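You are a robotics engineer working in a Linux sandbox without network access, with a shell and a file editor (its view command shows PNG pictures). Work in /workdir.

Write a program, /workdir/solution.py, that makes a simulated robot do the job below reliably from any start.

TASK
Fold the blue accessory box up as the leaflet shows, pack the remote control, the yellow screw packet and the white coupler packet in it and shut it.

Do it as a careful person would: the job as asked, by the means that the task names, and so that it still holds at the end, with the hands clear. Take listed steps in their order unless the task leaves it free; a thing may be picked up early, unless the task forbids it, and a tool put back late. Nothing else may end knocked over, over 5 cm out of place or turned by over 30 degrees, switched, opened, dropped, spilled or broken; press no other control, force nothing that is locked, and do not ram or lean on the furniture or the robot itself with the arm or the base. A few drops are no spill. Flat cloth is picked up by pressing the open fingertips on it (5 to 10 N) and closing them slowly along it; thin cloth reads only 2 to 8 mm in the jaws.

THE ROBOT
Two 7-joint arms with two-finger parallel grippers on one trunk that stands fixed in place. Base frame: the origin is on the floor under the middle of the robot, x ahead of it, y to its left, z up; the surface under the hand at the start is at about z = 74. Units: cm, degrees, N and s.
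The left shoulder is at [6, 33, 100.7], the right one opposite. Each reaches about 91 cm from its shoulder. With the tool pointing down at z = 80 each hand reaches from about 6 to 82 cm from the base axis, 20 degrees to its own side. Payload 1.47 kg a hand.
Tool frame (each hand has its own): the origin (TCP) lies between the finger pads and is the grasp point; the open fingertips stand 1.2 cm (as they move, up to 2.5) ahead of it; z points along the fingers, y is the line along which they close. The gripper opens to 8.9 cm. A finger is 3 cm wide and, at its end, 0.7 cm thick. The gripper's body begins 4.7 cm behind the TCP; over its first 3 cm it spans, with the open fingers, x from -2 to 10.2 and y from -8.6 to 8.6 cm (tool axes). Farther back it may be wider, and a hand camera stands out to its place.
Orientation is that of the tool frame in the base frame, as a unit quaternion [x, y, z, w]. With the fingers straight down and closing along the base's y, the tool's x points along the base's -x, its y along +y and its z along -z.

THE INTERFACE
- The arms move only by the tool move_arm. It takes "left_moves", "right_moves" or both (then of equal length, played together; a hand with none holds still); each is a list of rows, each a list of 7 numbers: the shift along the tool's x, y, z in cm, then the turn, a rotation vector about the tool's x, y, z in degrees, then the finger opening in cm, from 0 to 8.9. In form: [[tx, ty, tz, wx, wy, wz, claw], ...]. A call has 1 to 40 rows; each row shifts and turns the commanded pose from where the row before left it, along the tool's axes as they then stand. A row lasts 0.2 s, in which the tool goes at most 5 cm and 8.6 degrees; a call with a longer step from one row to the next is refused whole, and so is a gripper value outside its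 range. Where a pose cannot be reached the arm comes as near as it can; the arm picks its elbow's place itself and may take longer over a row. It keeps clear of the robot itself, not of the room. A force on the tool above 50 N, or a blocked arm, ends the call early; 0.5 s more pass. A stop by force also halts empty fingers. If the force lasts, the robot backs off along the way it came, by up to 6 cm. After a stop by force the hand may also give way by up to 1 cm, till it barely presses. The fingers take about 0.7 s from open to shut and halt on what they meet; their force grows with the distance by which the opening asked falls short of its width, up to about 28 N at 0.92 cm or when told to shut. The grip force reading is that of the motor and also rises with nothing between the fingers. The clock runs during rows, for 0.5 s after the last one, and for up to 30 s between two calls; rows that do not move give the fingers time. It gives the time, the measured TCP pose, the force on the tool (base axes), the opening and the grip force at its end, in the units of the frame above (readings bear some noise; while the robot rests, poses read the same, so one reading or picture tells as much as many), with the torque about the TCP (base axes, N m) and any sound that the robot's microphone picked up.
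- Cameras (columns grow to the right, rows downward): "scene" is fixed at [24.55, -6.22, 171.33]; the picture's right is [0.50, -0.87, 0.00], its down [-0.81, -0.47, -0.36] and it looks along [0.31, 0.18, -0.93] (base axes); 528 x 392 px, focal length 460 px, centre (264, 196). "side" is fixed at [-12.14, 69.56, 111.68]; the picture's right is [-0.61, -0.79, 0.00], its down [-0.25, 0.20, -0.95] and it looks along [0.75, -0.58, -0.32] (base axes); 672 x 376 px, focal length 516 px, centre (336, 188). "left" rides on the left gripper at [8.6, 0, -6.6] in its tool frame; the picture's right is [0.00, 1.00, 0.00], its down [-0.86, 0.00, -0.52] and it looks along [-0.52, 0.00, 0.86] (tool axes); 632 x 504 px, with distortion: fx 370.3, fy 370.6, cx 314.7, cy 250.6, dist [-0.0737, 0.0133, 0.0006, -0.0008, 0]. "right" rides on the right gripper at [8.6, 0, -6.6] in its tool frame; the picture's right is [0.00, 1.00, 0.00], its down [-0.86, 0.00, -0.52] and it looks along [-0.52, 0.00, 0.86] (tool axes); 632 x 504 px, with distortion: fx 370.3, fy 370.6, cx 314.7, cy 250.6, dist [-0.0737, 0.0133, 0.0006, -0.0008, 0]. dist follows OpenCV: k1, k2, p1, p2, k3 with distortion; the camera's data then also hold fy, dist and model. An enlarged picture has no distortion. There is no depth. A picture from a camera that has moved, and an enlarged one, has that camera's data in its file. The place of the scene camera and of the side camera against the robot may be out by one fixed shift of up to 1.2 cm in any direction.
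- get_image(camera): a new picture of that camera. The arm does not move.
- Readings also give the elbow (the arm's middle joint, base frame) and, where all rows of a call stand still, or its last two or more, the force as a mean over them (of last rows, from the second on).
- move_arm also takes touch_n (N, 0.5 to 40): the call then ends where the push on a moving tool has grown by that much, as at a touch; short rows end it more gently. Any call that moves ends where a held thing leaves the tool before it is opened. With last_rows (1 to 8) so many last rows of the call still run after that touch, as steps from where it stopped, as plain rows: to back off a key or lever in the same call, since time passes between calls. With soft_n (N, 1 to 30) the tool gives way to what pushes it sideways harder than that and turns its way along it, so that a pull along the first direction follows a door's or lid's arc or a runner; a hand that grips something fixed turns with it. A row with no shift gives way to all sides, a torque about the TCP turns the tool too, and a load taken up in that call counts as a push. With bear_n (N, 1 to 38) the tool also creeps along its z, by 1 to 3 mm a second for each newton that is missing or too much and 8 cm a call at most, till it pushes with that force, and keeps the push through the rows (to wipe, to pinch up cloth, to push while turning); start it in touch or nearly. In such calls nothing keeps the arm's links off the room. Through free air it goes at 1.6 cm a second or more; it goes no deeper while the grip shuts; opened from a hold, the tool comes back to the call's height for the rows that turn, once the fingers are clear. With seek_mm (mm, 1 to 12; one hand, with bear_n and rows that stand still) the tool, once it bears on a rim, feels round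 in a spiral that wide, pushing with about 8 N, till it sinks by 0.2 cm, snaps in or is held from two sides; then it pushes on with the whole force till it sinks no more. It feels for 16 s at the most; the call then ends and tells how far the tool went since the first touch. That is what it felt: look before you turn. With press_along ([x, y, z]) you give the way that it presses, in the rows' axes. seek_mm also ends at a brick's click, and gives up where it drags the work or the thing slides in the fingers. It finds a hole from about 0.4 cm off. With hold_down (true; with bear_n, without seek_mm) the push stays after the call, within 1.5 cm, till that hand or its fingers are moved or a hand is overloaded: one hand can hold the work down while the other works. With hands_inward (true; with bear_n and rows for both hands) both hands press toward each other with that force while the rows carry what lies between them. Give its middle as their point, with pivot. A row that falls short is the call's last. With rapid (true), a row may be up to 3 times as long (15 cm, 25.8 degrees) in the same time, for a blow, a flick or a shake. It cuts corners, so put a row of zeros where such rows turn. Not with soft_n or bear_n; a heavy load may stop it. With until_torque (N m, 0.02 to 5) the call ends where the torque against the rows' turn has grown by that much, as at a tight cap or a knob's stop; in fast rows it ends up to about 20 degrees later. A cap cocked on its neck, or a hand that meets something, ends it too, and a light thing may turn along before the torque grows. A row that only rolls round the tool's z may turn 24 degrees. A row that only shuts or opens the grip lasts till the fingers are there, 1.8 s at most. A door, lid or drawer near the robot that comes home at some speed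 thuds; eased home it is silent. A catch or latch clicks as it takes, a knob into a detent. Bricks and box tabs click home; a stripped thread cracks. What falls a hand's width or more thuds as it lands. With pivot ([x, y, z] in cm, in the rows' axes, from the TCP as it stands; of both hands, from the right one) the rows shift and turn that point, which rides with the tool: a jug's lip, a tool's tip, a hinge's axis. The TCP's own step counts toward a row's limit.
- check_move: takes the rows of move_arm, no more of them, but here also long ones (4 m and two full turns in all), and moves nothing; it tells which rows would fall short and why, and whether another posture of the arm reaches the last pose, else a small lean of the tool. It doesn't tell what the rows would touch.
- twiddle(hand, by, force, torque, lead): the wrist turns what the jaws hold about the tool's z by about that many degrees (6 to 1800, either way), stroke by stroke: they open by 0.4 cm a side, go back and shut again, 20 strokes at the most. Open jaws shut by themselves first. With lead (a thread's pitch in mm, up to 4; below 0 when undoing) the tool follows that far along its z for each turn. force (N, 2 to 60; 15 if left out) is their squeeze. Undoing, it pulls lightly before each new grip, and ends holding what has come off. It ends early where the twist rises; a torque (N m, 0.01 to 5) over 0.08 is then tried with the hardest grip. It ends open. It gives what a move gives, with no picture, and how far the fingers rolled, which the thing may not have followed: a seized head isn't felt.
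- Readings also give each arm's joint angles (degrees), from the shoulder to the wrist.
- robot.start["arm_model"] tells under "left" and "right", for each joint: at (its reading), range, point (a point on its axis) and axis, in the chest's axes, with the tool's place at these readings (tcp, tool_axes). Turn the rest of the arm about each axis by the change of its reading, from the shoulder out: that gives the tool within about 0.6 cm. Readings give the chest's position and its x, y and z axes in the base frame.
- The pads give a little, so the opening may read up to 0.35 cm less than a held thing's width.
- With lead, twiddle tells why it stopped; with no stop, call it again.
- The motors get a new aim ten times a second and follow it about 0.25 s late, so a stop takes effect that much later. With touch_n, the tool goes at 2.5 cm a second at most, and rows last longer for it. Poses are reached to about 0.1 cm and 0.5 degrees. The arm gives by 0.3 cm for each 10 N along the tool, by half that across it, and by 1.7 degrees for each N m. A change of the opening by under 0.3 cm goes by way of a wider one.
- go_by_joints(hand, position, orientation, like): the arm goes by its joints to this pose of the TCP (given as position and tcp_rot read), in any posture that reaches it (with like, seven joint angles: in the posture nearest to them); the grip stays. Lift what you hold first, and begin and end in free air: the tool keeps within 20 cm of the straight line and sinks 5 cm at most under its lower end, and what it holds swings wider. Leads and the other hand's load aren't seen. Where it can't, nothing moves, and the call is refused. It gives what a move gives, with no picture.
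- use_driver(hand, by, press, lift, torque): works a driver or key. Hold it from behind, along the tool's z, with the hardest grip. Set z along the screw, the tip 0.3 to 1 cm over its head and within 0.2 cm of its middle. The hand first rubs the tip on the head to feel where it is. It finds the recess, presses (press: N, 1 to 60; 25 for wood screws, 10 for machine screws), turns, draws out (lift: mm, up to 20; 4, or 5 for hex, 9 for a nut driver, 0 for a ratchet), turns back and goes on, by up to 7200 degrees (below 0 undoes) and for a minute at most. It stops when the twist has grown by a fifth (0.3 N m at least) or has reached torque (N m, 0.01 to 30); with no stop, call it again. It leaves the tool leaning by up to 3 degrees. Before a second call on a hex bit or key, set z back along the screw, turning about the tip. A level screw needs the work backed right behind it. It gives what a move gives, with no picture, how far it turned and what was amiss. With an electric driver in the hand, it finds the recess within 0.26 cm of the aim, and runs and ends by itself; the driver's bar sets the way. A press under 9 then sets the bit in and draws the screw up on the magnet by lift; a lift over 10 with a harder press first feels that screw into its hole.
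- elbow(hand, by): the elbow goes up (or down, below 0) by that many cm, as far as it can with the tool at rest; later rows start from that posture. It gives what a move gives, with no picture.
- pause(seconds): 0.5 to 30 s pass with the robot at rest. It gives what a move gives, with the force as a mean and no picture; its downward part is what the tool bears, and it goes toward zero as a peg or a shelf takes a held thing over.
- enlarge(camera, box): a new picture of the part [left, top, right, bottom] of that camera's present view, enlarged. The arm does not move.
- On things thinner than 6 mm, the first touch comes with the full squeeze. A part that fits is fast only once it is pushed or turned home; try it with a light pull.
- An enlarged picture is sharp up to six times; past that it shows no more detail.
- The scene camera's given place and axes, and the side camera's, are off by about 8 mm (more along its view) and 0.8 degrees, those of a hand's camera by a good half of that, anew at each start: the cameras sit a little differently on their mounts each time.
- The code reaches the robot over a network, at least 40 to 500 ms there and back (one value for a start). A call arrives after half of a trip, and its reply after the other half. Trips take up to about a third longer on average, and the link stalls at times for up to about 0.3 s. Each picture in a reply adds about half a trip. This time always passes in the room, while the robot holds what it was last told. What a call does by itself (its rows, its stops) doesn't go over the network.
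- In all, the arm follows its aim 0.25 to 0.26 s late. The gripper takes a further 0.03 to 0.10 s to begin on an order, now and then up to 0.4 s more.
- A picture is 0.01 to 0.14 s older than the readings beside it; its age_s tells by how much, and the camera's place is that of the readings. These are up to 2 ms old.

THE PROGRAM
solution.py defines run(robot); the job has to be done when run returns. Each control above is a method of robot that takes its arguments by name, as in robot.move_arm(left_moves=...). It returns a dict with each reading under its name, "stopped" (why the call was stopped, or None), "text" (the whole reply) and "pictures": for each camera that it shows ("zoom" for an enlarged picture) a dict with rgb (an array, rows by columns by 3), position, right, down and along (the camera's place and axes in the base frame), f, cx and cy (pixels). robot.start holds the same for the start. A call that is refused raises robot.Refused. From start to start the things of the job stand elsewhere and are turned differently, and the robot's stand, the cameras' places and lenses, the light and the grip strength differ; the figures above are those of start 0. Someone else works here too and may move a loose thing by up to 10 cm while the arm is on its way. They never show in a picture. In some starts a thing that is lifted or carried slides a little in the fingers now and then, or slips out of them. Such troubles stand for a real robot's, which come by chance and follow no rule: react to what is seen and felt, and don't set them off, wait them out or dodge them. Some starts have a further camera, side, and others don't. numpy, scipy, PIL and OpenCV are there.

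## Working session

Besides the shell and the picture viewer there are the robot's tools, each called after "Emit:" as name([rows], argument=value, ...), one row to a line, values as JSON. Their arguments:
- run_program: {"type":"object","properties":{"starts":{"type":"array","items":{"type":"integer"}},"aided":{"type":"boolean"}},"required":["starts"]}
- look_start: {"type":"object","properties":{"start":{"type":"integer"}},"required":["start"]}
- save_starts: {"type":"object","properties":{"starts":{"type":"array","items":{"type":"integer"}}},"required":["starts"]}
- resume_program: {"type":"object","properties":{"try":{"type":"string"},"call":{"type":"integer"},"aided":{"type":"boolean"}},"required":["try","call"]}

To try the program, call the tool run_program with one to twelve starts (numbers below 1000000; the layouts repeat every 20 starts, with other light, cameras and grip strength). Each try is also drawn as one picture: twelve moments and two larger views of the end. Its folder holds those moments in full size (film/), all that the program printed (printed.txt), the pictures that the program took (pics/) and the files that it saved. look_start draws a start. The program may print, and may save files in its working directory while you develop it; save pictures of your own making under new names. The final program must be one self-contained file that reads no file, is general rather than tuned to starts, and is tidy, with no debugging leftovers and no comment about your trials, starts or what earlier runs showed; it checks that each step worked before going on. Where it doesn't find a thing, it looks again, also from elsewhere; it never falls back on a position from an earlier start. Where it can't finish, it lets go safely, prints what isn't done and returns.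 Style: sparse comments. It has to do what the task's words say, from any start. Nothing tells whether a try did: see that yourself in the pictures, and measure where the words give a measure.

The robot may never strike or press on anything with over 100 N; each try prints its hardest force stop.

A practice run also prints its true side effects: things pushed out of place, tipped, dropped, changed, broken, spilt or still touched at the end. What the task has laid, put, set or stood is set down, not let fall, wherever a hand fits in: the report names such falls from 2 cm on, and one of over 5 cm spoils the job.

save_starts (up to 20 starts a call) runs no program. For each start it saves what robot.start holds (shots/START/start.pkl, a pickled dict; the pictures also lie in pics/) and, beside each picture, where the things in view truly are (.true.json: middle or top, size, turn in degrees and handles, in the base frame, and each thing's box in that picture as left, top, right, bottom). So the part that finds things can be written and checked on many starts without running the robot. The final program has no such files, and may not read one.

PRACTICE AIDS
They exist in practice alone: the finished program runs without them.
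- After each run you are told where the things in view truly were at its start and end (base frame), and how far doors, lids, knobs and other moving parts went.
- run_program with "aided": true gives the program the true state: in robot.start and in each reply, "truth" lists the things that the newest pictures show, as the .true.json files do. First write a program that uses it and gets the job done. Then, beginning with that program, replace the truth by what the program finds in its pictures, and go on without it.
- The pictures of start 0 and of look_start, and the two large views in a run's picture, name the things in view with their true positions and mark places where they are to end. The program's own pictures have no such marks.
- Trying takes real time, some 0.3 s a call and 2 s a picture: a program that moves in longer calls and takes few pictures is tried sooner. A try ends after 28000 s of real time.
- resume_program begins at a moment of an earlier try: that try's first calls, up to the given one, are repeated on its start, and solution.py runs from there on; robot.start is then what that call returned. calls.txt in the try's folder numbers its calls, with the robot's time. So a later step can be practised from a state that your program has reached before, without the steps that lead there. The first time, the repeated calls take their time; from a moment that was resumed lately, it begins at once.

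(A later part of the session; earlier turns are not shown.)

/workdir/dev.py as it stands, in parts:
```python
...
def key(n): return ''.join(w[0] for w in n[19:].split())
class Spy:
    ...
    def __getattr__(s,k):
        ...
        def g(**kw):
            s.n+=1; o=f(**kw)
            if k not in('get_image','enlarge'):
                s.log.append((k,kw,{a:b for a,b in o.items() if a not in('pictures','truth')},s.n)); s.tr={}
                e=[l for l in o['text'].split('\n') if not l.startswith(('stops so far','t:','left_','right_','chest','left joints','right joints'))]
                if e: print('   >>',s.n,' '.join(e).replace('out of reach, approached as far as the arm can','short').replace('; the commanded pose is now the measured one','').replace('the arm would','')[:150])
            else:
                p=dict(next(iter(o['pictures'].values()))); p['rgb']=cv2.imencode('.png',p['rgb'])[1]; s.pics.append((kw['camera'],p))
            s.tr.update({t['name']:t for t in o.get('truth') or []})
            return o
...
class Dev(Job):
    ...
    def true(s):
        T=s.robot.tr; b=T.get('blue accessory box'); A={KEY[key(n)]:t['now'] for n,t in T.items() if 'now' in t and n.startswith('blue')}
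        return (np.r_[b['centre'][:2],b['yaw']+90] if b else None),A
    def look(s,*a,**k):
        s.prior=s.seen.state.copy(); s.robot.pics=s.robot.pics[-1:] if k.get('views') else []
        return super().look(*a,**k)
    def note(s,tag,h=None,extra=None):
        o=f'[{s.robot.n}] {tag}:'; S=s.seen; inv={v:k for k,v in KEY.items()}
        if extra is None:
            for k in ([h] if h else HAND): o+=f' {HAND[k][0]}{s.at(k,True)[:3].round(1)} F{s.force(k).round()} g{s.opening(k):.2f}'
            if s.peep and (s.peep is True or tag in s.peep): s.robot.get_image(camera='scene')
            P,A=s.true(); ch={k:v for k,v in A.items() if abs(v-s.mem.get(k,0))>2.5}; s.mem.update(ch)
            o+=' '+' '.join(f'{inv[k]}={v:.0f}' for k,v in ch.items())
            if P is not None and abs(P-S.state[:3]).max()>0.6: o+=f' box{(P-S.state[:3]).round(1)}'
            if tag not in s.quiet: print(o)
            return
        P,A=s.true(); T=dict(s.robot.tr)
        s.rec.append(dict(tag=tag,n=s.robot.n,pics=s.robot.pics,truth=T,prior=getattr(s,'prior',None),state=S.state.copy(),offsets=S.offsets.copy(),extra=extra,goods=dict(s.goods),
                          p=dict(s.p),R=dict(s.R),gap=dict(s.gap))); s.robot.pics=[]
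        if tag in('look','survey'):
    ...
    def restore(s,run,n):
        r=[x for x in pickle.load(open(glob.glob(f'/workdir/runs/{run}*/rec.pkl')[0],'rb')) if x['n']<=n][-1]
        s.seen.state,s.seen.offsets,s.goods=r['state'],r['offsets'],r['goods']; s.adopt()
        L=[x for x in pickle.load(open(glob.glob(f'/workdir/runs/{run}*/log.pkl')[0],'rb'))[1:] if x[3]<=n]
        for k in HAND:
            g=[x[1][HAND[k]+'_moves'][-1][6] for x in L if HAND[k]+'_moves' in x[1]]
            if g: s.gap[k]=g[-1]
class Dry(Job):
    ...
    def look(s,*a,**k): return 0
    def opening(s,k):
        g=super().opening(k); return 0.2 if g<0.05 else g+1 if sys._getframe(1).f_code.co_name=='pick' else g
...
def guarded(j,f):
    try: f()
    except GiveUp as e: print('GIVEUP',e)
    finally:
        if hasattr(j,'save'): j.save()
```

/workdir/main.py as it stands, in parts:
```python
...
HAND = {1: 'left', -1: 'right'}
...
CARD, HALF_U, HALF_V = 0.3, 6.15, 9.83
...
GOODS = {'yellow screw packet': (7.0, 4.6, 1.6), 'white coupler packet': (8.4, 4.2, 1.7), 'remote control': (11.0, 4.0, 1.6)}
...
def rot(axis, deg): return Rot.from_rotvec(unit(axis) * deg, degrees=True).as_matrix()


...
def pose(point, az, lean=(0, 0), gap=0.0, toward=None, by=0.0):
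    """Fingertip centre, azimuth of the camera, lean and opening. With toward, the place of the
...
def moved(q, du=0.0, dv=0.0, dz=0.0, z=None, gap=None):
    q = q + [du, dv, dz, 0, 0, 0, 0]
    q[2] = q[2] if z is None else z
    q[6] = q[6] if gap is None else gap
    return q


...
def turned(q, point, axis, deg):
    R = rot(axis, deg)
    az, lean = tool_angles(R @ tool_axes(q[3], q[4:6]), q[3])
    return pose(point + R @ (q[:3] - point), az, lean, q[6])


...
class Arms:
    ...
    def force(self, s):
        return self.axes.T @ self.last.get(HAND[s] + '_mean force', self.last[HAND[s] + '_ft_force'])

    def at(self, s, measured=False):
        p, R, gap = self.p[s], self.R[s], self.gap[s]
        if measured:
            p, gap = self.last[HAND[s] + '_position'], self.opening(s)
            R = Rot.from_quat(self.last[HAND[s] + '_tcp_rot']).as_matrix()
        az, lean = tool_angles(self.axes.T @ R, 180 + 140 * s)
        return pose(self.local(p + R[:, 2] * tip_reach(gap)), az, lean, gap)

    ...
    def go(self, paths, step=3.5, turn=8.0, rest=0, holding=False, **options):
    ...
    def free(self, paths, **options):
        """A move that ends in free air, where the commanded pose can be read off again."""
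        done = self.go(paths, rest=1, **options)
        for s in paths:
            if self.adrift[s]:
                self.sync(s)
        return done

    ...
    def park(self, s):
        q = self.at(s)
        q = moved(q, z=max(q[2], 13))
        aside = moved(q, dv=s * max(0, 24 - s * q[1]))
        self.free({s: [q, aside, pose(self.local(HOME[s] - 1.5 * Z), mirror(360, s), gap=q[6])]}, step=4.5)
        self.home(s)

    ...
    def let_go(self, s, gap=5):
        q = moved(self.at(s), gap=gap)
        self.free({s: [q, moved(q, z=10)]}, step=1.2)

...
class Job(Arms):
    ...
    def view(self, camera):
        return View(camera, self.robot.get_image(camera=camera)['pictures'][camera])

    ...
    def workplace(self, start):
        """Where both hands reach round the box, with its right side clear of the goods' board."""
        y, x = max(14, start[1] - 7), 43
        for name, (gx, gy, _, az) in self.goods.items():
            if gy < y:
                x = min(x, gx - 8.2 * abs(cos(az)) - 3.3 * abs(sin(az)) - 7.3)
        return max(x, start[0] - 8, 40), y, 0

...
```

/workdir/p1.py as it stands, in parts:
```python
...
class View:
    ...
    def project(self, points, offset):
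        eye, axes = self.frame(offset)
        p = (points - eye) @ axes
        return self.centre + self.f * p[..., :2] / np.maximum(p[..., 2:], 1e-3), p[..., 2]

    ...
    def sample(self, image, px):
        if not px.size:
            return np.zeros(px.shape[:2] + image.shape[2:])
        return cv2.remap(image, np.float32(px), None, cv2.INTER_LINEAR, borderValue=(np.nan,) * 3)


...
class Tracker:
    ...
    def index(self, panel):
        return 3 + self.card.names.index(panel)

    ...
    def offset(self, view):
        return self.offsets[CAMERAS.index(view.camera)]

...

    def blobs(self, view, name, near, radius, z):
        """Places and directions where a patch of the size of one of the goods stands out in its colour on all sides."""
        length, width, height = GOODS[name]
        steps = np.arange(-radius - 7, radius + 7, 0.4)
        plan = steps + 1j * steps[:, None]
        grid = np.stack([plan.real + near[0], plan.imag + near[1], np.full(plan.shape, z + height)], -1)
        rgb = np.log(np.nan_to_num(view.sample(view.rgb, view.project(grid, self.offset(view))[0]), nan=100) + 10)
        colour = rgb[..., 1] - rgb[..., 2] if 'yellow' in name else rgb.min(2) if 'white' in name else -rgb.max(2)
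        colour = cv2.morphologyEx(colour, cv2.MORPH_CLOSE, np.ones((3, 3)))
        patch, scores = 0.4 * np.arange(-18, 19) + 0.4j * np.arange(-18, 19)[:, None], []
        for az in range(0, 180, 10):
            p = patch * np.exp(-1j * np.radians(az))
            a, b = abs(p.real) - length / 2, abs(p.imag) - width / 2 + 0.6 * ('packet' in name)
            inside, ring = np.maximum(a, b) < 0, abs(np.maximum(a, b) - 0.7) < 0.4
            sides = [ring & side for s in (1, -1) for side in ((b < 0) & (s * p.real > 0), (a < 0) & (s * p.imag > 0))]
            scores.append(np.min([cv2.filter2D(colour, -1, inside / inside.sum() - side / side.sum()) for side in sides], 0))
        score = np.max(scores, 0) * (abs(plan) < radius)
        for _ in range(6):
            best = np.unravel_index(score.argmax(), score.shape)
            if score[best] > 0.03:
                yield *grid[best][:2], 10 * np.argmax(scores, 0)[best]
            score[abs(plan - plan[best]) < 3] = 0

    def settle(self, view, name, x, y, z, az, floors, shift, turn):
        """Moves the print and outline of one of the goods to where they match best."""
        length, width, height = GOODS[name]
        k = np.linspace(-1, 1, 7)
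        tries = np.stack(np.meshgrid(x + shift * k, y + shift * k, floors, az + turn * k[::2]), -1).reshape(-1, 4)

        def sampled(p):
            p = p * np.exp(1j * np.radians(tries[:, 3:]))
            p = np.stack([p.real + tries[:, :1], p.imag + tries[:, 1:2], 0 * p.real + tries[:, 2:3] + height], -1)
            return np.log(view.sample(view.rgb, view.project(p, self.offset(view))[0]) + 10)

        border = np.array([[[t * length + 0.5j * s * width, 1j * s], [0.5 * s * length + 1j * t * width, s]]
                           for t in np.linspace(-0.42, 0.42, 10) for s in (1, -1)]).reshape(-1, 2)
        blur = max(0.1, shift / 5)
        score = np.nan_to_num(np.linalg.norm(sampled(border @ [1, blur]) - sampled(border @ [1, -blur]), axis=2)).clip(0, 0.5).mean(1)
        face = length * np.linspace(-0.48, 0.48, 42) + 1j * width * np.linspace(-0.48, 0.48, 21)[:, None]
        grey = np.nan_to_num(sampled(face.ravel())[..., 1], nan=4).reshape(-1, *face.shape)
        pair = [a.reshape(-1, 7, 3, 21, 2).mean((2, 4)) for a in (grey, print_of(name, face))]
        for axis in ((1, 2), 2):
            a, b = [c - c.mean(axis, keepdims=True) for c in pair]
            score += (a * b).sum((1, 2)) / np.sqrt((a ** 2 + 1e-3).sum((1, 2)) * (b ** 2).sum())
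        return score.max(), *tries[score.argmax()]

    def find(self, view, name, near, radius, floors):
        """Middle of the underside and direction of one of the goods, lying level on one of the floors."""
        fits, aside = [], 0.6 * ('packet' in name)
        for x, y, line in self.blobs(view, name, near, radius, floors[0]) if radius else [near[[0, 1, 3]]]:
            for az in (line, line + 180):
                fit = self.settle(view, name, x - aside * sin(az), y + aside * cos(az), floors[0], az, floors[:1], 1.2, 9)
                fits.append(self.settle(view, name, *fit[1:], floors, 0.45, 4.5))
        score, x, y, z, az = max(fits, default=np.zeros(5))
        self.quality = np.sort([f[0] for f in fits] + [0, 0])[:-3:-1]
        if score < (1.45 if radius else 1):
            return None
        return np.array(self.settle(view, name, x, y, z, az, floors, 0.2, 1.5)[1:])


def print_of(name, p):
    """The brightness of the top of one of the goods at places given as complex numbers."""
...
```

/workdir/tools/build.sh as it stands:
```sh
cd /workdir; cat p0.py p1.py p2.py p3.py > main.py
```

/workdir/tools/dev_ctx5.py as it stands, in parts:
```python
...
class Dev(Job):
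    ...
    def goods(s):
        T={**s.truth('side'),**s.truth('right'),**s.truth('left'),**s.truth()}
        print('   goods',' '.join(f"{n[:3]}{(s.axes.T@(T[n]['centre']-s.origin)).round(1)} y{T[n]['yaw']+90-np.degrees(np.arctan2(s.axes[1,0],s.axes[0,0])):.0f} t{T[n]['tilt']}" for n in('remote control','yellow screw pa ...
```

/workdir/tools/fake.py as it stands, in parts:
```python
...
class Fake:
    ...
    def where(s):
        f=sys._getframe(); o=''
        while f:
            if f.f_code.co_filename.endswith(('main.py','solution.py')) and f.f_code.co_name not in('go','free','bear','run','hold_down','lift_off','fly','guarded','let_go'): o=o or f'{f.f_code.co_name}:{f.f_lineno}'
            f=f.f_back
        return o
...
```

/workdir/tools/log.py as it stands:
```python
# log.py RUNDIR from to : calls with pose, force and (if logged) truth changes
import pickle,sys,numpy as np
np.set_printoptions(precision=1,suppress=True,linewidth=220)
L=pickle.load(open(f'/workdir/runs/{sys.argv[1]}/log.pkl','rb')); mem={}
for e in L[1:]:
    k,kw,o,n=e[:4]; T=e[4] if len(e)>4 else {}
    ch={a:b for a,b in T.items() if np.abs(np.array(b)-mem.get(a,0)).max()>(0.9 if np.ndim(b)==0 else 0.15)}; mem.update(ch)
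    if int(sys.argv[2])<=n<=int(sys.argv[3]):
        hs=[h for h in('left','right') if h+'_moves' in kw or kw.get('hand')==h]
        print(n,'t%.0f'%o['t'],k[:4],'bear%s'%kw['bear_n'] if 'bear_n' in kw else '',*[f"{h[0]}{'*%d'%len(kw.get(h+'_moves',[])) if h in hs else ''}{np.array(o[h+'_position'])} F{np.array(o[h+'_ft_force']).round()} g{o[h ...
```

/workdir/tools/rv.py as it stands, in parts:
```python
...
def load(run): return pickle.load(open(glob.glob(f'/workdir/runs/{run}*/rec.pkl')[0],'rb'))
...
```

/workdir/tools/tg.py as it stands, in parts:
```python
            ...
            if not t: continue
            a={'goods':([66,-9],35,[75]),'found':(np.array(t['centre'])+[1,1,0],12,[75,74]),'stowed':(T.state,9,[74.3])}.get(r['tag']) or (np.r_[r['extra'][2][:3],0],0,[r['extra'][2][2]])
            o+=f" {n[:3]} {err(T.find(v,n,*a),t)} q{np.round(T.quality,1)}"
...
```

```bash
cd /workdir && python - <<'E'
s=open('p1.py').read()
i=s.index('    def blobs(self'); j=s.index('    def settle')
s=s[:i]+'''    def candidates(self, view, name, near, radius, z):
        """Places and directions where a plan view roughly looks like one of the goods."""
        length, width, height = GOODS[name]
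        steps = np.arange(-radius - 7, radius + 7, 1 / 3)
        plan = steps + 1j * steps[:, None]
        grid = np.stack([plan.real + near[0], plan.imag + near[1], np.full(plan.shape, z + height)], -1)
        rgb = np.log(np.nan_to_num(view.sample(view.rgb, view.project(grid, self.offset(view))[0]), nan=100) + 10)
        grey = cv2.GaussianBlur(rgb[..., 1] - rgb[..., 2] if 'yellow' in name else rgb.min(2), (0, 0), 0.6)
        patch, scores = (np.arange(-19, 20) + 1j * np.arange(-19, 20)[:, None]) / 3, []
        for az in range(0, 360, 8):
            p = patch * np.exp(-1j * np.radians(az))
            out = np.maximum(abs(p.real) - length / 2, abs(p.imag) - width / 2)
            weight = out < 0.9 * ('packet' in name)
            weight = weight / weight.sum()
            pattern = cv2.GaussianBlur(np.where(out < 0, print_of(name, p), -0.7), (0, 0), 0.6)
            pattern -= (pattern * weight).sum()
            spread = (cv2.filter2D(grey ** 2, -1, weight) - cv2.filter2D(grey, -1, weight) ** 2).clip(0.003)
            scores.append(cv2.filter2D(grey, -1, pattern * weight) / np.sqrt(spread * (pattern ** 2 * weight).sum()))
        score = np.max(scores, 0) * (abs(plan) < radius)
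        for _ in range(6):
            best = np.unravel_index(score.argmax(), score.shape)
            if score[best] > 0.3:
                yield *grid[best][:2], z, 8 * np.argmax(scores, 0)[best]
            score[abs(plan - plan[best]) < 1] = 0

'''+s[j:]
i=s.index("        fits, aside = []"); j=s.index("        score, x, y, z, az = max(fits")
s=s[:i]+'''        fits = [self.settle(view, name, *place, floors, 0.6, 6) for place in self.candidates(view, name, near, radius, floors[0])]
'''+s[j:]
s=s.replace("if score < (1.45 if radius else 1):","if score < 1.45:")
open('p1.py','w').write(s)
s=open('tools/tg.py').read()
s=s.replace("(np.r_[r['extra'][2][:3],0],0,[r['extra'][2][2]])","(r['extra'][2],2.5,[r['extra'][2][2]-.3])")
open('tools/tg.py','w').write(s)
E
sh tools/build.sh; python tools/tg.py 044_start0 044_start5 044_start9 shots
```

```text
044_start0 18 goods yel [-0.   0.2  0.  -0.5] q[2.1 1.9] whi [0.  0.2 0.  0.5] q[2.1 1.5] rem [0.1 0.3 0.  0.5] q[2.  1.3] 5.3s
044_start5 18 goods yel [-0.4 -0.1  0.  -0.5] q[2.  1.5] whi [-0.4 -0.1  0.  -0.5] q[2.1 1.5] rem [-0.2 -0.   0.  -0.5] q[2.  1.3] 4.8s
044_start5 142 goods yel [-0.3 -0.1  0.   0.5] q[2.  1.5] whi [-0.5 -0.1  0.   0.5] q[2.1 1.8] rem [-0.2 -0.1  0.  -0.5] q[1.9 1.3] 5.8s
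044_start5 144 found yel [-0.2 -0.1  0.   0.5] q[1.7 1.3] 0.9s
044_start5 150 held yel NONE q[1.2 0.9] 0.3s
044_start5 157 stowed yel [-0.1 -0.1  0.   0.5] q[2.2 1.6] 0.6s
044_start5 159 found whi [-0.1 -0.1  0.  -0.5] q[1.9 1.4] 0.9s
044_start5 166 held whi NONE q[1.4 1.3] 0.4s
044_start5 173 stowed whi [-0.3 -0.1  0.  -0.5] q[2.  1.3] 0.5s
044_start5 175 found rem [-0.  -0.   0.  -0.5] q[1.8 1. ] 0.7s
044_start5 181 held rem NONE q[1.2 1.1] 0.4s
044_start5 187 stowed rem [-0.  -0.   0.  -0.5] q[2.1 1.4] 0.5s
044_start9 18 goods yel [-0.   0.2  0.  -0.5] q[2.1 1.6] whi [-0.1  0.1  0.  -0.5] q[2.2 1.8] rem [-0.1  0.2  0.  -0.5] q[2.3 1.2] 4.4s
0 yel [ 0.4 -1.2  0.  -0.5] q[2.1 1.9] whi [ 0.2 -1.1  0.  -0.5] q[2.  1.7] rem [ 0.5 -1.1  0.  -0.5] q[2.  1.2]
1 yel [-0.   0.2  0.   0.5] q[1.9 1.5] whi [ 0.   0.2  0.  -0.5] q[2.1 1.6] rem [-0.1  0.1  0.  -0.5] q[2.1 1.3]
2 yel [ 0.1 -0.1  0.  -0.5] q[2.  1.9] whi [ 0.1 -0.   0.  -0.5] q[2.2 1.6] rem [ 0.3 -0.1  0.  -0.5] q[2.  1.3]
3 yel [1.7 1.9 0.  0.5] q[2.  1.6] whi [1.7 1.9 0.  0.5] q[2.1 1.8] rem [ 1.6  1.8  0.  -0.5] q[2.  1.3]
4 yel [ 0.9 -0.4  0.  -0.5] q[2.1 1.9] whi NONE q[1.3 1.1] rem [ 1.  -0.3  0.   0.5] q[2.1 1.1]
5 yel NONE q[0.6 0.5] whi NONE q[1.3 1. ] rem [-1.8 -0.7  0.  -0.5] q[1.8 1. ]
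6 yel [-2.1  2.3  0.   0.5] q[2. 2.] whi [-1.8  2.3  0.   1.5] q[2.2 1.7] rem [-2.2  2.3  0.   0.5] q[2.  1.3]
7 yel [-0.9  0.5  0.  -0.5] q[2.1 1.6] whi [-1.   0.6  0.  -0.5] q[2.2 1.5] rem [-0.7  0.5  0.  -0.5] q[2.1 1.3]
8 yel [-0.8 -0.2  0.   0.5] q[2.  1.8] whi [-0.8 -0.2  0.   0.5] q[2.1 1.8] rem [-0.8 -0.1  0.   0.5] q[2.1 1.3]
9 yel [-0.3  1.9  0.   0.5] q[2.1 1.5] whi [-0.4  1.9  0.  -0.5] q[2.2 1.6] rem [-0.3  1.9  0.  -0.5] q[2.3 1.2]
10 yel [1.9 0.5 0.  0.5] q[2.  1.8] whi [2.  0.4 0.  0.5] q[2. 1.] rem NONE q[1.  0.9]
11 yel [-1.1  0.3  0.  -1.5] q[2.  1.6] whi [-1.1  0.4  0.  -0.5] q[2.2 1.9] rem [-0.8  0.3  0.  -0.5] q[2.  1.2]
12 yel [-1.7  0.9  0.  -0.5] q[2. 2.] whi [-1.7  1.   0.   0.5] q[2.1 1.1] rem [-1.6  0.8  0.  -0.5] q[1.9 1.1]
13 yel [-0.1  1.2  0.  -0.5] q[2.1 2. ] whi [0.  1.2 0.  0.5] q[2.2 1.6] rem [-0.1  1.3  0.   0.5] q[2.1 1.3]
14 yel [-0.3 -0.4  0.   0.5] q[1.9 1.6] whi NONE q[1. 1.] rem [-0.3 -0.4  0.  -0.5] q[2.  0.9]
15 yel [ 1.6 -0.6  0.  -1.5] q[1.9 1.8] whi [ 1.6 -0.7  0.   0.5] q[2.1 1.5] rem [ 1.5 -0.5  0.   1.5] q[2.  1.3]
16 yel [2.2 2.  0.  0.5] q[1.9 1.8] whi [2.3 2.  0.  0.5] q[2.1 1.9] rem [2.3 2.2 0.  0.5] q[2.1 1.3]
17 yel [ 0.1  0.1  0.  -0.5] q[2.  1.6] whi [ 0.2  0.1  0.  -0.5] q[2.1 1.6] rem [-0.2  0.1  0.  -0.5] q[2.2 1.3]
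18 yel [ 0.3 -0.5  0.   0.5] q[1.9 1.9] whi [ 0.2 -0.4  0.  -1.5] q[1.6 1.2] rem [ 0.2 -0.6  0.  -0.5] q[1.9 1.1]
19 yel [ 0.5  1.3  0.  -0.5] q[2.1 1.8] whi [ 0.5  1.4  0.  -0.5] q[2.2 1.8] rem [ 0.6  1.5  0.  -0.5] q[2.1 1.3]
```

```bash
cd /workdir
python - <<'E'
s=open('dev.py').read()
s=s.replace("""s.log.append((k,kw,{a:b for a,b in o.items() if a not in('pictures','truth')},s.n)); s.tr={}""",
"""s.log.append((k,kw,{a:b for a,b in o.items() if a not in('pictures','truth')},s.n,{(key(t['name']) if 'now' in t else t['name'][:3]):(t['now'] if 'now' in t else [*t['centre'],t['yaw']+90,t['tilt']]) for t in o.get('truth') or [] if 'now' in t or t['name'][:3] in('blu','yel','whi','rem')})); s.tr={}""")
s=s.replace("o+=f' {HAND[k][0]}{s.at(k,True)[:3].round(1)} F{s.force(k).round()} g{s.opening(k):.2f}'","o+=f' {HAND[k][0]}{s.at(k,True)[:3].round(1)} F{s.force(k).round()} g{s.opening(k):.2f}'+(f\" {s.last[HAND[k]+'_finger_force']:.0f}N\" if s.opening(k)>.1 else '')")
s=s.replace("if abs(v-s.mem.get(k,0))>2.5}","if abs(v-s.mem.get(k,0))>(0.9 if k in('front','back') else 2.5)}")
open('dev.py','w').write(s)
E
cat > solution.py <<'E'
import sys,os; sys.path.insert(0,'/workdir')
from dev import *
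def run(robot):
    j=Dev(robot,79); j.restore('044_start5',79)
    def f():
        self=j
        self.go({1:moved(self.at(1),dz=0.4)})
        self.note('start')
        self.park(-1)
        self.look(1)
        back=self.seen['back']; hinge=np.array([HALF_U,0,0.15])
        corner=hinge+rot(Y,90-back)@[-5.63,0,0.43]
        grip=pose([0.5,-9.55,corner[2]+0.2],180,gap=0.06)
        self.free({-1:[moved(grip,z=14,gap=3.5),moved(grip,gap=3.5)]},step=4.5)
        self.note('open',-1)
        self.go({-1:grip},rest=6); self.note('light')
        for k in (0.33,0.66,1):
            self.go({-1:moved(grip,du=-0.5*k,dz=-k*(grip[2]-0.3))},step=0.2,rest=2); self.note('drag')
        self.go({-1:moved(self.at(-1),dz=-0.3)},step=0.2,rest=2); self.note('press')
        self.let_go(1,4); self.note('L off',-1)
        self.go({-1:moved(self.at(-1),z=0.5)},step=0.2,rest=2); self.note('lift',-1)
        g=self.at(-1)
        self.go({-1:[turned(g,np.array([0,-17.3,0]),X,a) for a in (5,10,15)]},rest=2); self.note('rolled',-1); print(j.robot.tr.get('blue accessory box'))
        self.go({-1:[turned(g,np.array([0,-17.3,0]),X,a) for a in (10,5,0)]},rest=2); self.note('unrolled',-1)
        self.go({-1:moved(g,gap=0)},rest=6); self.note('shut',-1); print(self.last['text'][:300])
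    guarded(j,f)
E
```

```text
(no output)
```

Emit:
resume_program(try="044_start5", call=79, aided=true)

```text
start 5: the program crashed; ended at 186 s after 2 calls; force stops 2, the hardest at 64 N; side effects: none; picture: runs/045_start5/film.png
truly, at the start (base frame, cm): blue accessory box middle [34.3, 21.5, 74.1], turned -68.0 degrees; remote control middle [58.0, 2.5, 75.8], turned -85.0 degrees; blue accessory box inside top [34.7, 21.7, 74.3], turned -68.0 degrees; yellow screw packet middle [58.7, -4.8, 75.8], turned -85.0 degrees; white coupler packet middle [59.3, -12.3, 75.8], turned -85.0 degrees; blue accessory box right inner wall middle [42.3, 1.7, 74.1], turned to 0.0 degrees (shut 90.0, open 0.0); goods board middle [57.7, -4.9, 74.5], turned -85.0 degrees; blue accessory box right wall top middle [40.8, 5.3, 74.1], turned to 0.0 degrees (shut 90.0, open 0.0); blue accessory box back wall middle [43.4, 25.2, 74.1], turned to -0.0 degrees (shut 90.0, open 0.0); blue accessory box right outer wall middle [39.4, 9.0, 74.1], turned to 0.0 degrees (shut 90.0, open 0.0); blue accessory box right back ear middle [47.9, 13.8, 74.1], turned to 0.0 degrees (shut 90.0, open 0.0); blue accessory box left back ear middle [38.7, 36.5, 74.1], turned to 0.0 degrees (shut 90.0, open 0.0); blue accessory box lid middle [52.4, 28.8, 74.1], turned to -0.0 degrees (shut 90.0, open 0.0); blue accessory box right front ear middle [29.9, 6.5, 74.1], turned to -0.0 degrees (shut 90.0, open 0.0); blue accessory box left outer wall middle [29.3, 34.0, 74.1], turned to 0.0 degrees (shut 90.0, open 0.0); blue accessory box front wall middle [25.2, 17.9, 74.1], turned to 0.0 degrees (shut 90.0, open 0.0)
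truly, at the end (base frame, cm): blue accessory box middle [34.6, 21.6, 74.1], turned -67.0 degrees; remote control middle [58.3, 3.2, 75.8], turned -86.0 degrees; blue accessory box inside top [35.0, 21.7, 74.3], turned -67.0 degrees; yellow screw packet middle [58.9, -4.1, 75.8], turned -85.0 degrees; white coupler packet middle [59.4, -11.6, 75.8], turned -85.0 degrees; blue accessory box right outer wall middle [39.8, 9.1, 74.2], turned to 0.0 degrees (shut 90.0, open 0.0); blue accessory box front wall middle [25.6, 17.8, 74.2], turned to 0.3 degrees (shut 90.0, open 0.0); blue accessory box back wall middle [43.7, 25.4, 74.1], turned to -0.0 degrees (shut 90.0, open 0.0); blue accessory box right front ear middle [30.4, 6.5, 74.2], turned to 0.0 degrees (shut 90.0, open 0.0); blue accessory box right back ear middle [48.3, 14.0, 74.2], turned to 0.1 degrees (shut 90.0, open 0.0); blue accessory box right wall top middle [41.4, 5.5, 74.2], turned to -0.0 degrees (shut 90.0, open 0.0); blue accessory box right inner wall middle [42.9, 1.8, 74.2], turned to -0.0 degrees (shut 90.0, open 0.0); blue accessory box left outer wall middle [29.4, 34.0, 74.2], turned to 0.0 degrees (shut 90.0, open 0.0); blue accessory box left front ear middle [21.0, 29.2, 74.2], turned to -0.0 degrees (shut 90.0, open 0.0); blue accessory box left back ear middle [38.8, 36.6, 74.2], turned to 0.0 degrees (shut 90.0, open 0.0); blue accessory box lid middle [52.6, 29.1, 74.2], turned to 0.0 degrees (shut 90.0, open 0.0)
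truly, parts that move: blue accessory box right inner wall turns from 90 (shut) to 0 (open) degrees: 0 at the start, 0 to 0 on the way, -0 at the end; blue accessory box right wall top turns from 90 (shut) to 0 (open) degrees: 0 at the start, 0 to 0 on the way, -0 at the end; blue accessory box back wall turns from 90 (shut) to 0 (open) degrees: -0 at the start, -0 to -0 on the way, -0 at the end; blue accessory box right outer wall turns from 90 (shut) to 0 (open) degrees: 0 at the start, 0 to 0.3 on the way, 0 at the end; blue accessory box right back ear turns from 90 (shut) to 0 (open) degrees: 0 at the start, 0 to 0.1 on the way, 0.1 at the end; blue accessory box left back ear turns from 90 (shut) to 0 (open) degrees: 0 at the start, 0 to 0 on the way, 0 at the end; blue accessory box lid turns from 90 (shut) to 0 (open) degrees: -0 at the start, -0 to 0.1 on the way, 0 at the end; blue accessory box right front ear turns from 90 (shut) to 0 (open) degrees: -0 at the start, -0 to -0 on the way, 0 at the end
t 184.8 real 3
Traceback (most recent call last):
  File "solution.py", line 26, in run
    guarded(j,f)
    ~~~~~~~^^^^^
  File "/workdir/dev.py", line 96, in guarded
    try: f()
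         ~^^
  File "solution.py", line 7, in f
    self.go({1:moved(self.at(1),dz=0.4)})
    ~~~~~~~^^^^^^^^^^^^^^^^^^^^^^^^^^^^^^
  File "/workdir/main.py", line 434, in go
    self.last = self.robot.move_arm(**moves, **options)
                ~~~~~~~~~~~~~~~~~~~^^^^^^^^^^^^^^^^^^^^
  File "/workdir/dev.py", line 15, in g
    s.log.append((k,kw,{a:b for a,b in o.items() if a not in('pictures','truth')},s.n,{(key(t['name']) if 'now' in t else t['name'][:3]):(t['now'] if 'now' in t else [*t['centre'],t['yaw']+90,t['tilt']]) for t in o.get('truth') or [] if 'now' in t or t['name'][:3] in('blu','yel','whi','rem')})); s.tr={}
                                                                                                                                                                        ~^^^^^^^^^^
KeyError: 'centre'
```

```bash
cd /workdir && sed -i "s/if 'now' in t or t\['name'\]\[:3\] in('blu','yel','whi','rem')/if 'now' in t or 'centre' in t and t['name'][:3] in('blu','yel','whi','rem')/" dev.py && cat > /tmp/wp.py <<'E'
import sys; sys.path.insert(0,'/workdir')
from dev import *
for i in range(20):
    tr={}
    for f in glob.glob(f'/workdir/shots/{i}/pics/*.true.json'):
        t=json.load(open(f)); tr.update({t['name']:t for t in (t if isinstance(t,list) else t['things'])})
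    b=tr['blue accessory box']; st=[*b['centre'][:2],b['yaw']+90]
    class J: goods={n:np.r_[tr[n]['centre'],tr[n]['yaw']+90] for n in GOODS if n in tr}
    w=Job.workplace(J,st); pts=[]
    for n,g in J.goods.items():
        L,W,_=GOODS[n]; pts+=[g[0]+1j*g[1]+np.exp(1j*np.radians(g[3]))*(a*L/2+1j*c*W/2)-w[0]-1j*w[1] for a in np.linspace(-1,1,9) for c in(1,-1)]
    pts=np.array(pts); q=pts[np.argmin(abs(pts-(10.5-15j)))]
    oth={n[:14]:np.round(t.get('centre',t.get('top',[0,0]))[:2]).astype(int).tolist()+[t.get('size',[0,0])[:2]] for n,t in tr.items() if not n.startswith(('blue','goal')) and n not in GOODS and 'goods' not in n}
    print(i,np.round(st),np.round(w[:2],1),'nearest',np.round(q,1),oth if i<2 else '')
E
python /tmp/wp.py; sed -n 1,60p tools/fake.py | cut -c1-260
```

```text
0 [39. 16.  1.] [43 14] nearest (11.1-15.2j) {'red t-shirt': [37, -37, [0, 0]]}
1 [41. 16.  5.] [43 14] nearest (11.1-21j) {'red t-shirt': [42, -37, [0, 0]], 'grey washing b': [43, -38, [30.0, 27.5]]}
2 [49.  8.  3.] [43 14] nearest (16.8-24.5j) 
3 [35. 18. 16.] [42.7 14. ] nearest (8.9-14.8j) 
4 [36. 15.  0.] [40.5 14. ] nearest (10-20.4j) 
5 [34. 22. 22.] [42.2 14.5] nearest (10.5-14.5j) 
6 [47. 23. 16.] [43.  15.7] nearest (25.1-10.6j) 
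7 [42. 27.  3.] [43.  19.8] nearest (12.5-16.2j) 
8 [48. 27. -4.] [43.  19.6] nearest (17.5-16j) 
9 [53. 10. -3.] [45.2 14. ] nearest (18.6-27.5j) 
10 [36. 19. 10.] [40.5 14. ] nearest (10-15.4j) 
11 [48. 17.  5.] [43 14] nearest (17.5-20.4j) 
12 [ 46.  20. -14.] [43 14] nearest (12.5-15.4j) 
13 [48. 12. -9.] [43 14] nearest (17.5-25.4j) 
14 [43.  7. 15.] [43 14] nearest (17.2-24.5j) 
15 [ 42.  23. -11.] [43.  15.9] nearest (13.6-16.7j) 
16 [ 46.  15. -11.] [43 14] nearest (20.4-20.2j) 
17 [40. 15.  6.] [43 14] nearest (10.1-19.9j) 
18 [37. 17. 14.] [43 14] nearest (11.2-13.7j) 
19 [44. 15. 13.] [43 14] nearest (21-21.4j) 
# dry run of solution.py on a kinematic robot: crashes, long rows, reach and arm-arm clearance.  usage: fake.py [layouts|all] 
import sys,pickle,runpy,json,os,io,contextlib,numpy as np
sys.path.insert(0,'/workdir/tools')
from arm import *
class Refused(Exception): pass
class Fake:
    Refused=Refused
    def __init__(s,n):
        s.start=pickle.load(open(f'/workdir/shots/{n}/start.pkl','rb')); s.s=dict(s.start); s.s['text']=''; s.s['stopped']=None
        t=json.load(open(f'/workdir/shots/{n}/pics/000_scene.true.json')); s.s['truth']=t if isinstance(t,list) else t['things']; s.t=0; s.things={}
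        for c in('scene','side','left','right'):
            t=json.load(open(f'/workdir/shots/{n}/pics/000_{c}.true.json')); s.things.update({x['name']:x for x in (t if isinstance(t,list) else t['things'])})
        s.q={h:np.radians(s.s[h+'_joint angles']) for h in M}; s.off=np.array(s.s['chest position'])-CH; s.bad={}; s.n=0
        s.sp={h:spheres(h,s.q[h],8) for h in M}
    def where(s):
        f=sys._getframe(); o=''
        while f:
            if f.f_code.co_filename.endswith(('main.py','solution.py')) and f.f_code.co_name not in('go','free','bear','run','hold_down','lift_off','fly','guarded','let_go'): o=o or f'{f.f_code.co_name}:{f.f_lineno}'
            f=f.f_back
        return o
    def flag(s,kind,val,txt):
        k=(s.where(),kind)
        if k not in s.bad or val<s.bad[k][0]: s.bad[k]=(val,txt)
    def move_arm(s,left_moves=None,right_moves=None,**k):
        s.s=dict(s.s); s.n+=1; R={h:r for h,r in(('left',left_moves),('right',right_moves)) if r}; n=len(left_moves or right_moves); assert n<=40
        for i in range(n):
            for h,rows in R.items():
                r=rows[i]; p=np.array(s.s[h+'_position'],float); Q=Rot.from_quat(s.s[h+'_tcp_rot'])
                assert np.linalg.norm(r[:3])<=5 and np.linalg.norm(r[3:6])<=8.6 and 0<=r[6]<=8.9,(h,r)
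                p=p+Q.apply(r[:3]); Q=Q*Rot.from_rotvec(r[3:6],degrees=True)
                s.s[h+'_position']=p; s.s[h+'_tcp_rot']=Q.as_quat(); s.s[h+'_finger_gap']=r[6]
                if np.abs(r[:6]).max()<1e-3: continue
                qo=s.q[h]; s.q[h]=q=ik(h,s.q[h],p-s.off,Q.as_matrix(),2); s.sp[h]=sp=spheres(h,q,r[6]); s.s[h+'_joint angles']=np.degrees(q)
                m=np.degrees(np.minimum(q-M[h]['rng'][:,0],M[h]['rng'][:,1]-q)); m[3]=min(np.degrees(q[3])-25,m[3])
                if m.min()<4: s.flag('J'+h[0],m.min(),f'{h[0]}J{m.argmin()+1}={np.degrees(q[m.argmin()]):.0f}')
                if np.degrees(q[5])<int(os.environ.get('J6',12)): s.flag('J6'+h[0],q[5],f'{h[0]}J6={np.degrees(q[5]):.0f}')
                if i and np.degrees(abs(q-qo).max())>25: s.flag('jump'+h[0],-abs(q-qo).max(),f'{h[0]}jump{np.degrees(abs(q-qo).max()):.0f}')
                if abs(swivel(h,q))>70: s.flag('sw'+h[0],-abs(swivel(h,q)),f'{h[0]}sw{swivel(h,q):.0f}')
                z=[(c[2]-r_-74,nm) for c,r_,nm in zip(*sp) if nm not in('base','finger')]
                if min(z)[0]<0.8: s.flag('z'+h[0],min(z)[0],f'{h[0]}{min(z)[1]} low {min(z)[0]:.1f}')
                own=[j for j,nm in enumerate(sp[2]) if nm in('base',)],[j for j,nm in enumerate(sp[2]) if nm in('wrist','body','cam','knuckle','finger')]
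                c=clear(*[(sp[0][j],sp[1][j],[sp[2][x] for x in j]) for j in own])
                if c[0]<2: s.flag('self'+h[0],c[0],f'{h[0]}self {c[0]:.1f}')
            c=clear(s.sp['left'],s.sp['right'])
            if c[0]<float(os.environ.get('C',1.2)): s.flag('c',c[0],'%.1f %s/%s'%c)
        s.t+=0.5+0.2*n
        if os.environ.get('V'): print(s.where(),*[h[0]+str(np.degrees(s.q[h]).round().astype(int)) for h in R],file=sys.stderr)
        return s.s
    def go_by_joints(s,hand,position,orientation,like=None):
        s.s=dict(s.s); q=np.radians(like) if like is not None else s.q[hand]
        s.q[hand]=q=ik(hand,q,np.array(position)-s.off,Rot.from_quat(orientation).as_matrix(),30); s.sp[hand]=spheres(hand,q,8)
        s.s[hand+'_position']=np.array(position,float); s.s[hand+'_tcp_rot']=orientation; s.s[hand+'_joint angles']=np.degrees(q); s.t+=4
        return s.s
    def get_image(s,camera): return s.s
    def pause(s,seconds): return s.s
    def enlarge(s,camera,box): return dict(pictures=dict(zoom=dict(rgb=np.zeros((4,4,3),np.uint8))))
def one(n):
    f=Fake(n)
    with contextlib.redirect_stdout(io.StringIO()): runpy.run_path('/workdir/solution.py')['run'](f)
    return f'{n} t{f.t:.0f} '+'; '.join(f'{k[0]} {v[1]}' for k,v in f.bad.items())
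```

```bash
cd /workdir && tail -15 runs/042_start0/printed.txt | cut -c1-220; tail -8 runs/043_start0/printed.txt | cut -c1-220; tail -30 runs/041_start0/printed.txt | cut -c1-200 | head -5
```

```text
[257] claw: r[ 4.1  -1.98 17.92] F[-0.5 -1.   3.8] g4.4 l=3 llw=88 rlw=86 bw=91 riw=97 row=90 fw=90 tf=112 lwt=82 rwt=83 rbe=90 box[0.  0.  0.1] y0 t0
[260] lid: r[ 0.92 -1.93 16.28] F[-0.4 -0.5  2.7] g4.3 l=17 llw=88 rlw=86 bw=91 riw=97 row=90 fw=90 tf=112 lwt=82 rwt=83 rbe=90 rfe=90 box[0.  0.  0.1] y0 t0
[263] lid: r[-1.46 -1.86 13.11] F[-1.7 -0.2  6. ] g4.2 l=40 llw=88 rlw=88 bw=91 riw=97 row=90 fw=90 tf=118 lwt=82 rwt=83 rbe=90 rfe=90 box[0.  0.  0.1] y0 t0
[266] lid: r[-2.19 -1.81 11.32] F[-0.6  1.1  3.8] g4.5 l=52 llw=88 rlw=88 bw=91 riw=97 row=90 fw=90 tf=117 lwt=82 rwt=83 rbe=90 rfe=90 box[ 0.1 -0.   0.1] y0 t0
[269] lid: r[-2.49 -1.79  9.9 ] F[-2.5  0.3  3.4] g4.7 l=63 llw=89 rlw=89 bw=91 liw=97 riw=97 row=90 fw=90 tf=110 lwt=82 rwt=83 rbe=90 rfe=90 box[ 0.6 -0.   0.1] y0 t0
[272] lid: r[-2.61 -1.96  8.73] F[ 0.4 -0.1  4.3] g5.5 l=70 llw=89 rlw=89 bw=91 liw=97 riw=97 row=90 fw=90 tf=104 lwt=82 rwt=83 rbe=90 rfe=90 box[ 0.9 -0.   0.1] y0 t0
[275] lid down: r[-5.47 -1.93  5.81] F[-0.2 -0.9  2.5] g7.0 l=91 llw=89 rlw=89 bw=91 liw=97 riw=97 low=90 row=90 fw=89 tf=88 lwt=82 rwt=83 lbe=90 rbe=90 rfe=90 box[-0.  -0.1  0.1] y-1 t0
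[278] lid free: r[-6.49 -1.92 19.96] F[ 0.7 -0.7 -0.4] g7.0 l=91 llw=89 rlw=89 bw=91 liw=97 riw=97 low=90 row=90 fw=89 lwt=82 rwt=83 lbe=90 rbe=90 rfe=90 box[-0.  -0.1  0.1] y-1 t0
[283] end: l[-2.22 20.68 26.85] F[-0.2  0.1 -0.3] g5.7 r[ -4.6  -47.25  27.17] F[ 0.   0.  -0.2] g7.0 l=91 llw=89 rlw=89 bw=91 liw=97 riw=97 low=90 fw=89 tf=88 lwt=82 rwt=83 lbe=90 box[-0.  -0.1  0.1] y-1 t0
    s.n+=1; o=f(**kw)
              ~^^^^^^
           ~~~~~~~~~~~~^^
Refused: row 1 steps farther than a row can; nothing moved
   >> 148 heard: click, click
[154] built: l[-2.2  21.12 26.52] F[-0.2  0.   0.4] g3.0 r[ -3.49 -46.86  26.52] F[ 0.3  0.4 -0.3] g3.0 bw=86 liw=97 low=90 fw=91 lwt=83 lbe=90 box[0.3 0.3 0.1] y1 t0
[160] gripped: r[ 17.17 -26.95   2.36] F[ 0.  -0.2 -0.2] g4.6 riw=98 low=90 row=90 lwt=83 rwt=82 rbe=90 rfe=90 box[0.  0.  0.1] y0 t0
[164] down: r[0.32 2.56 1.83] F[-1.6 -1.4  2.4] g4.6 bw=86 liw=97 riw=98 low=90 row=90 fw=91 lwt=83 rwt=82 lbe=90 rbe=90 rfe=90 box[0.  0.  0.2] y0 t0
   goods rem[ 16.8 -19.5   1.8] y6 t0 yel[0.3 5.4 1.1] y-3 t0 whi[ 17.9 -34.5   1.8] y6 t0
```

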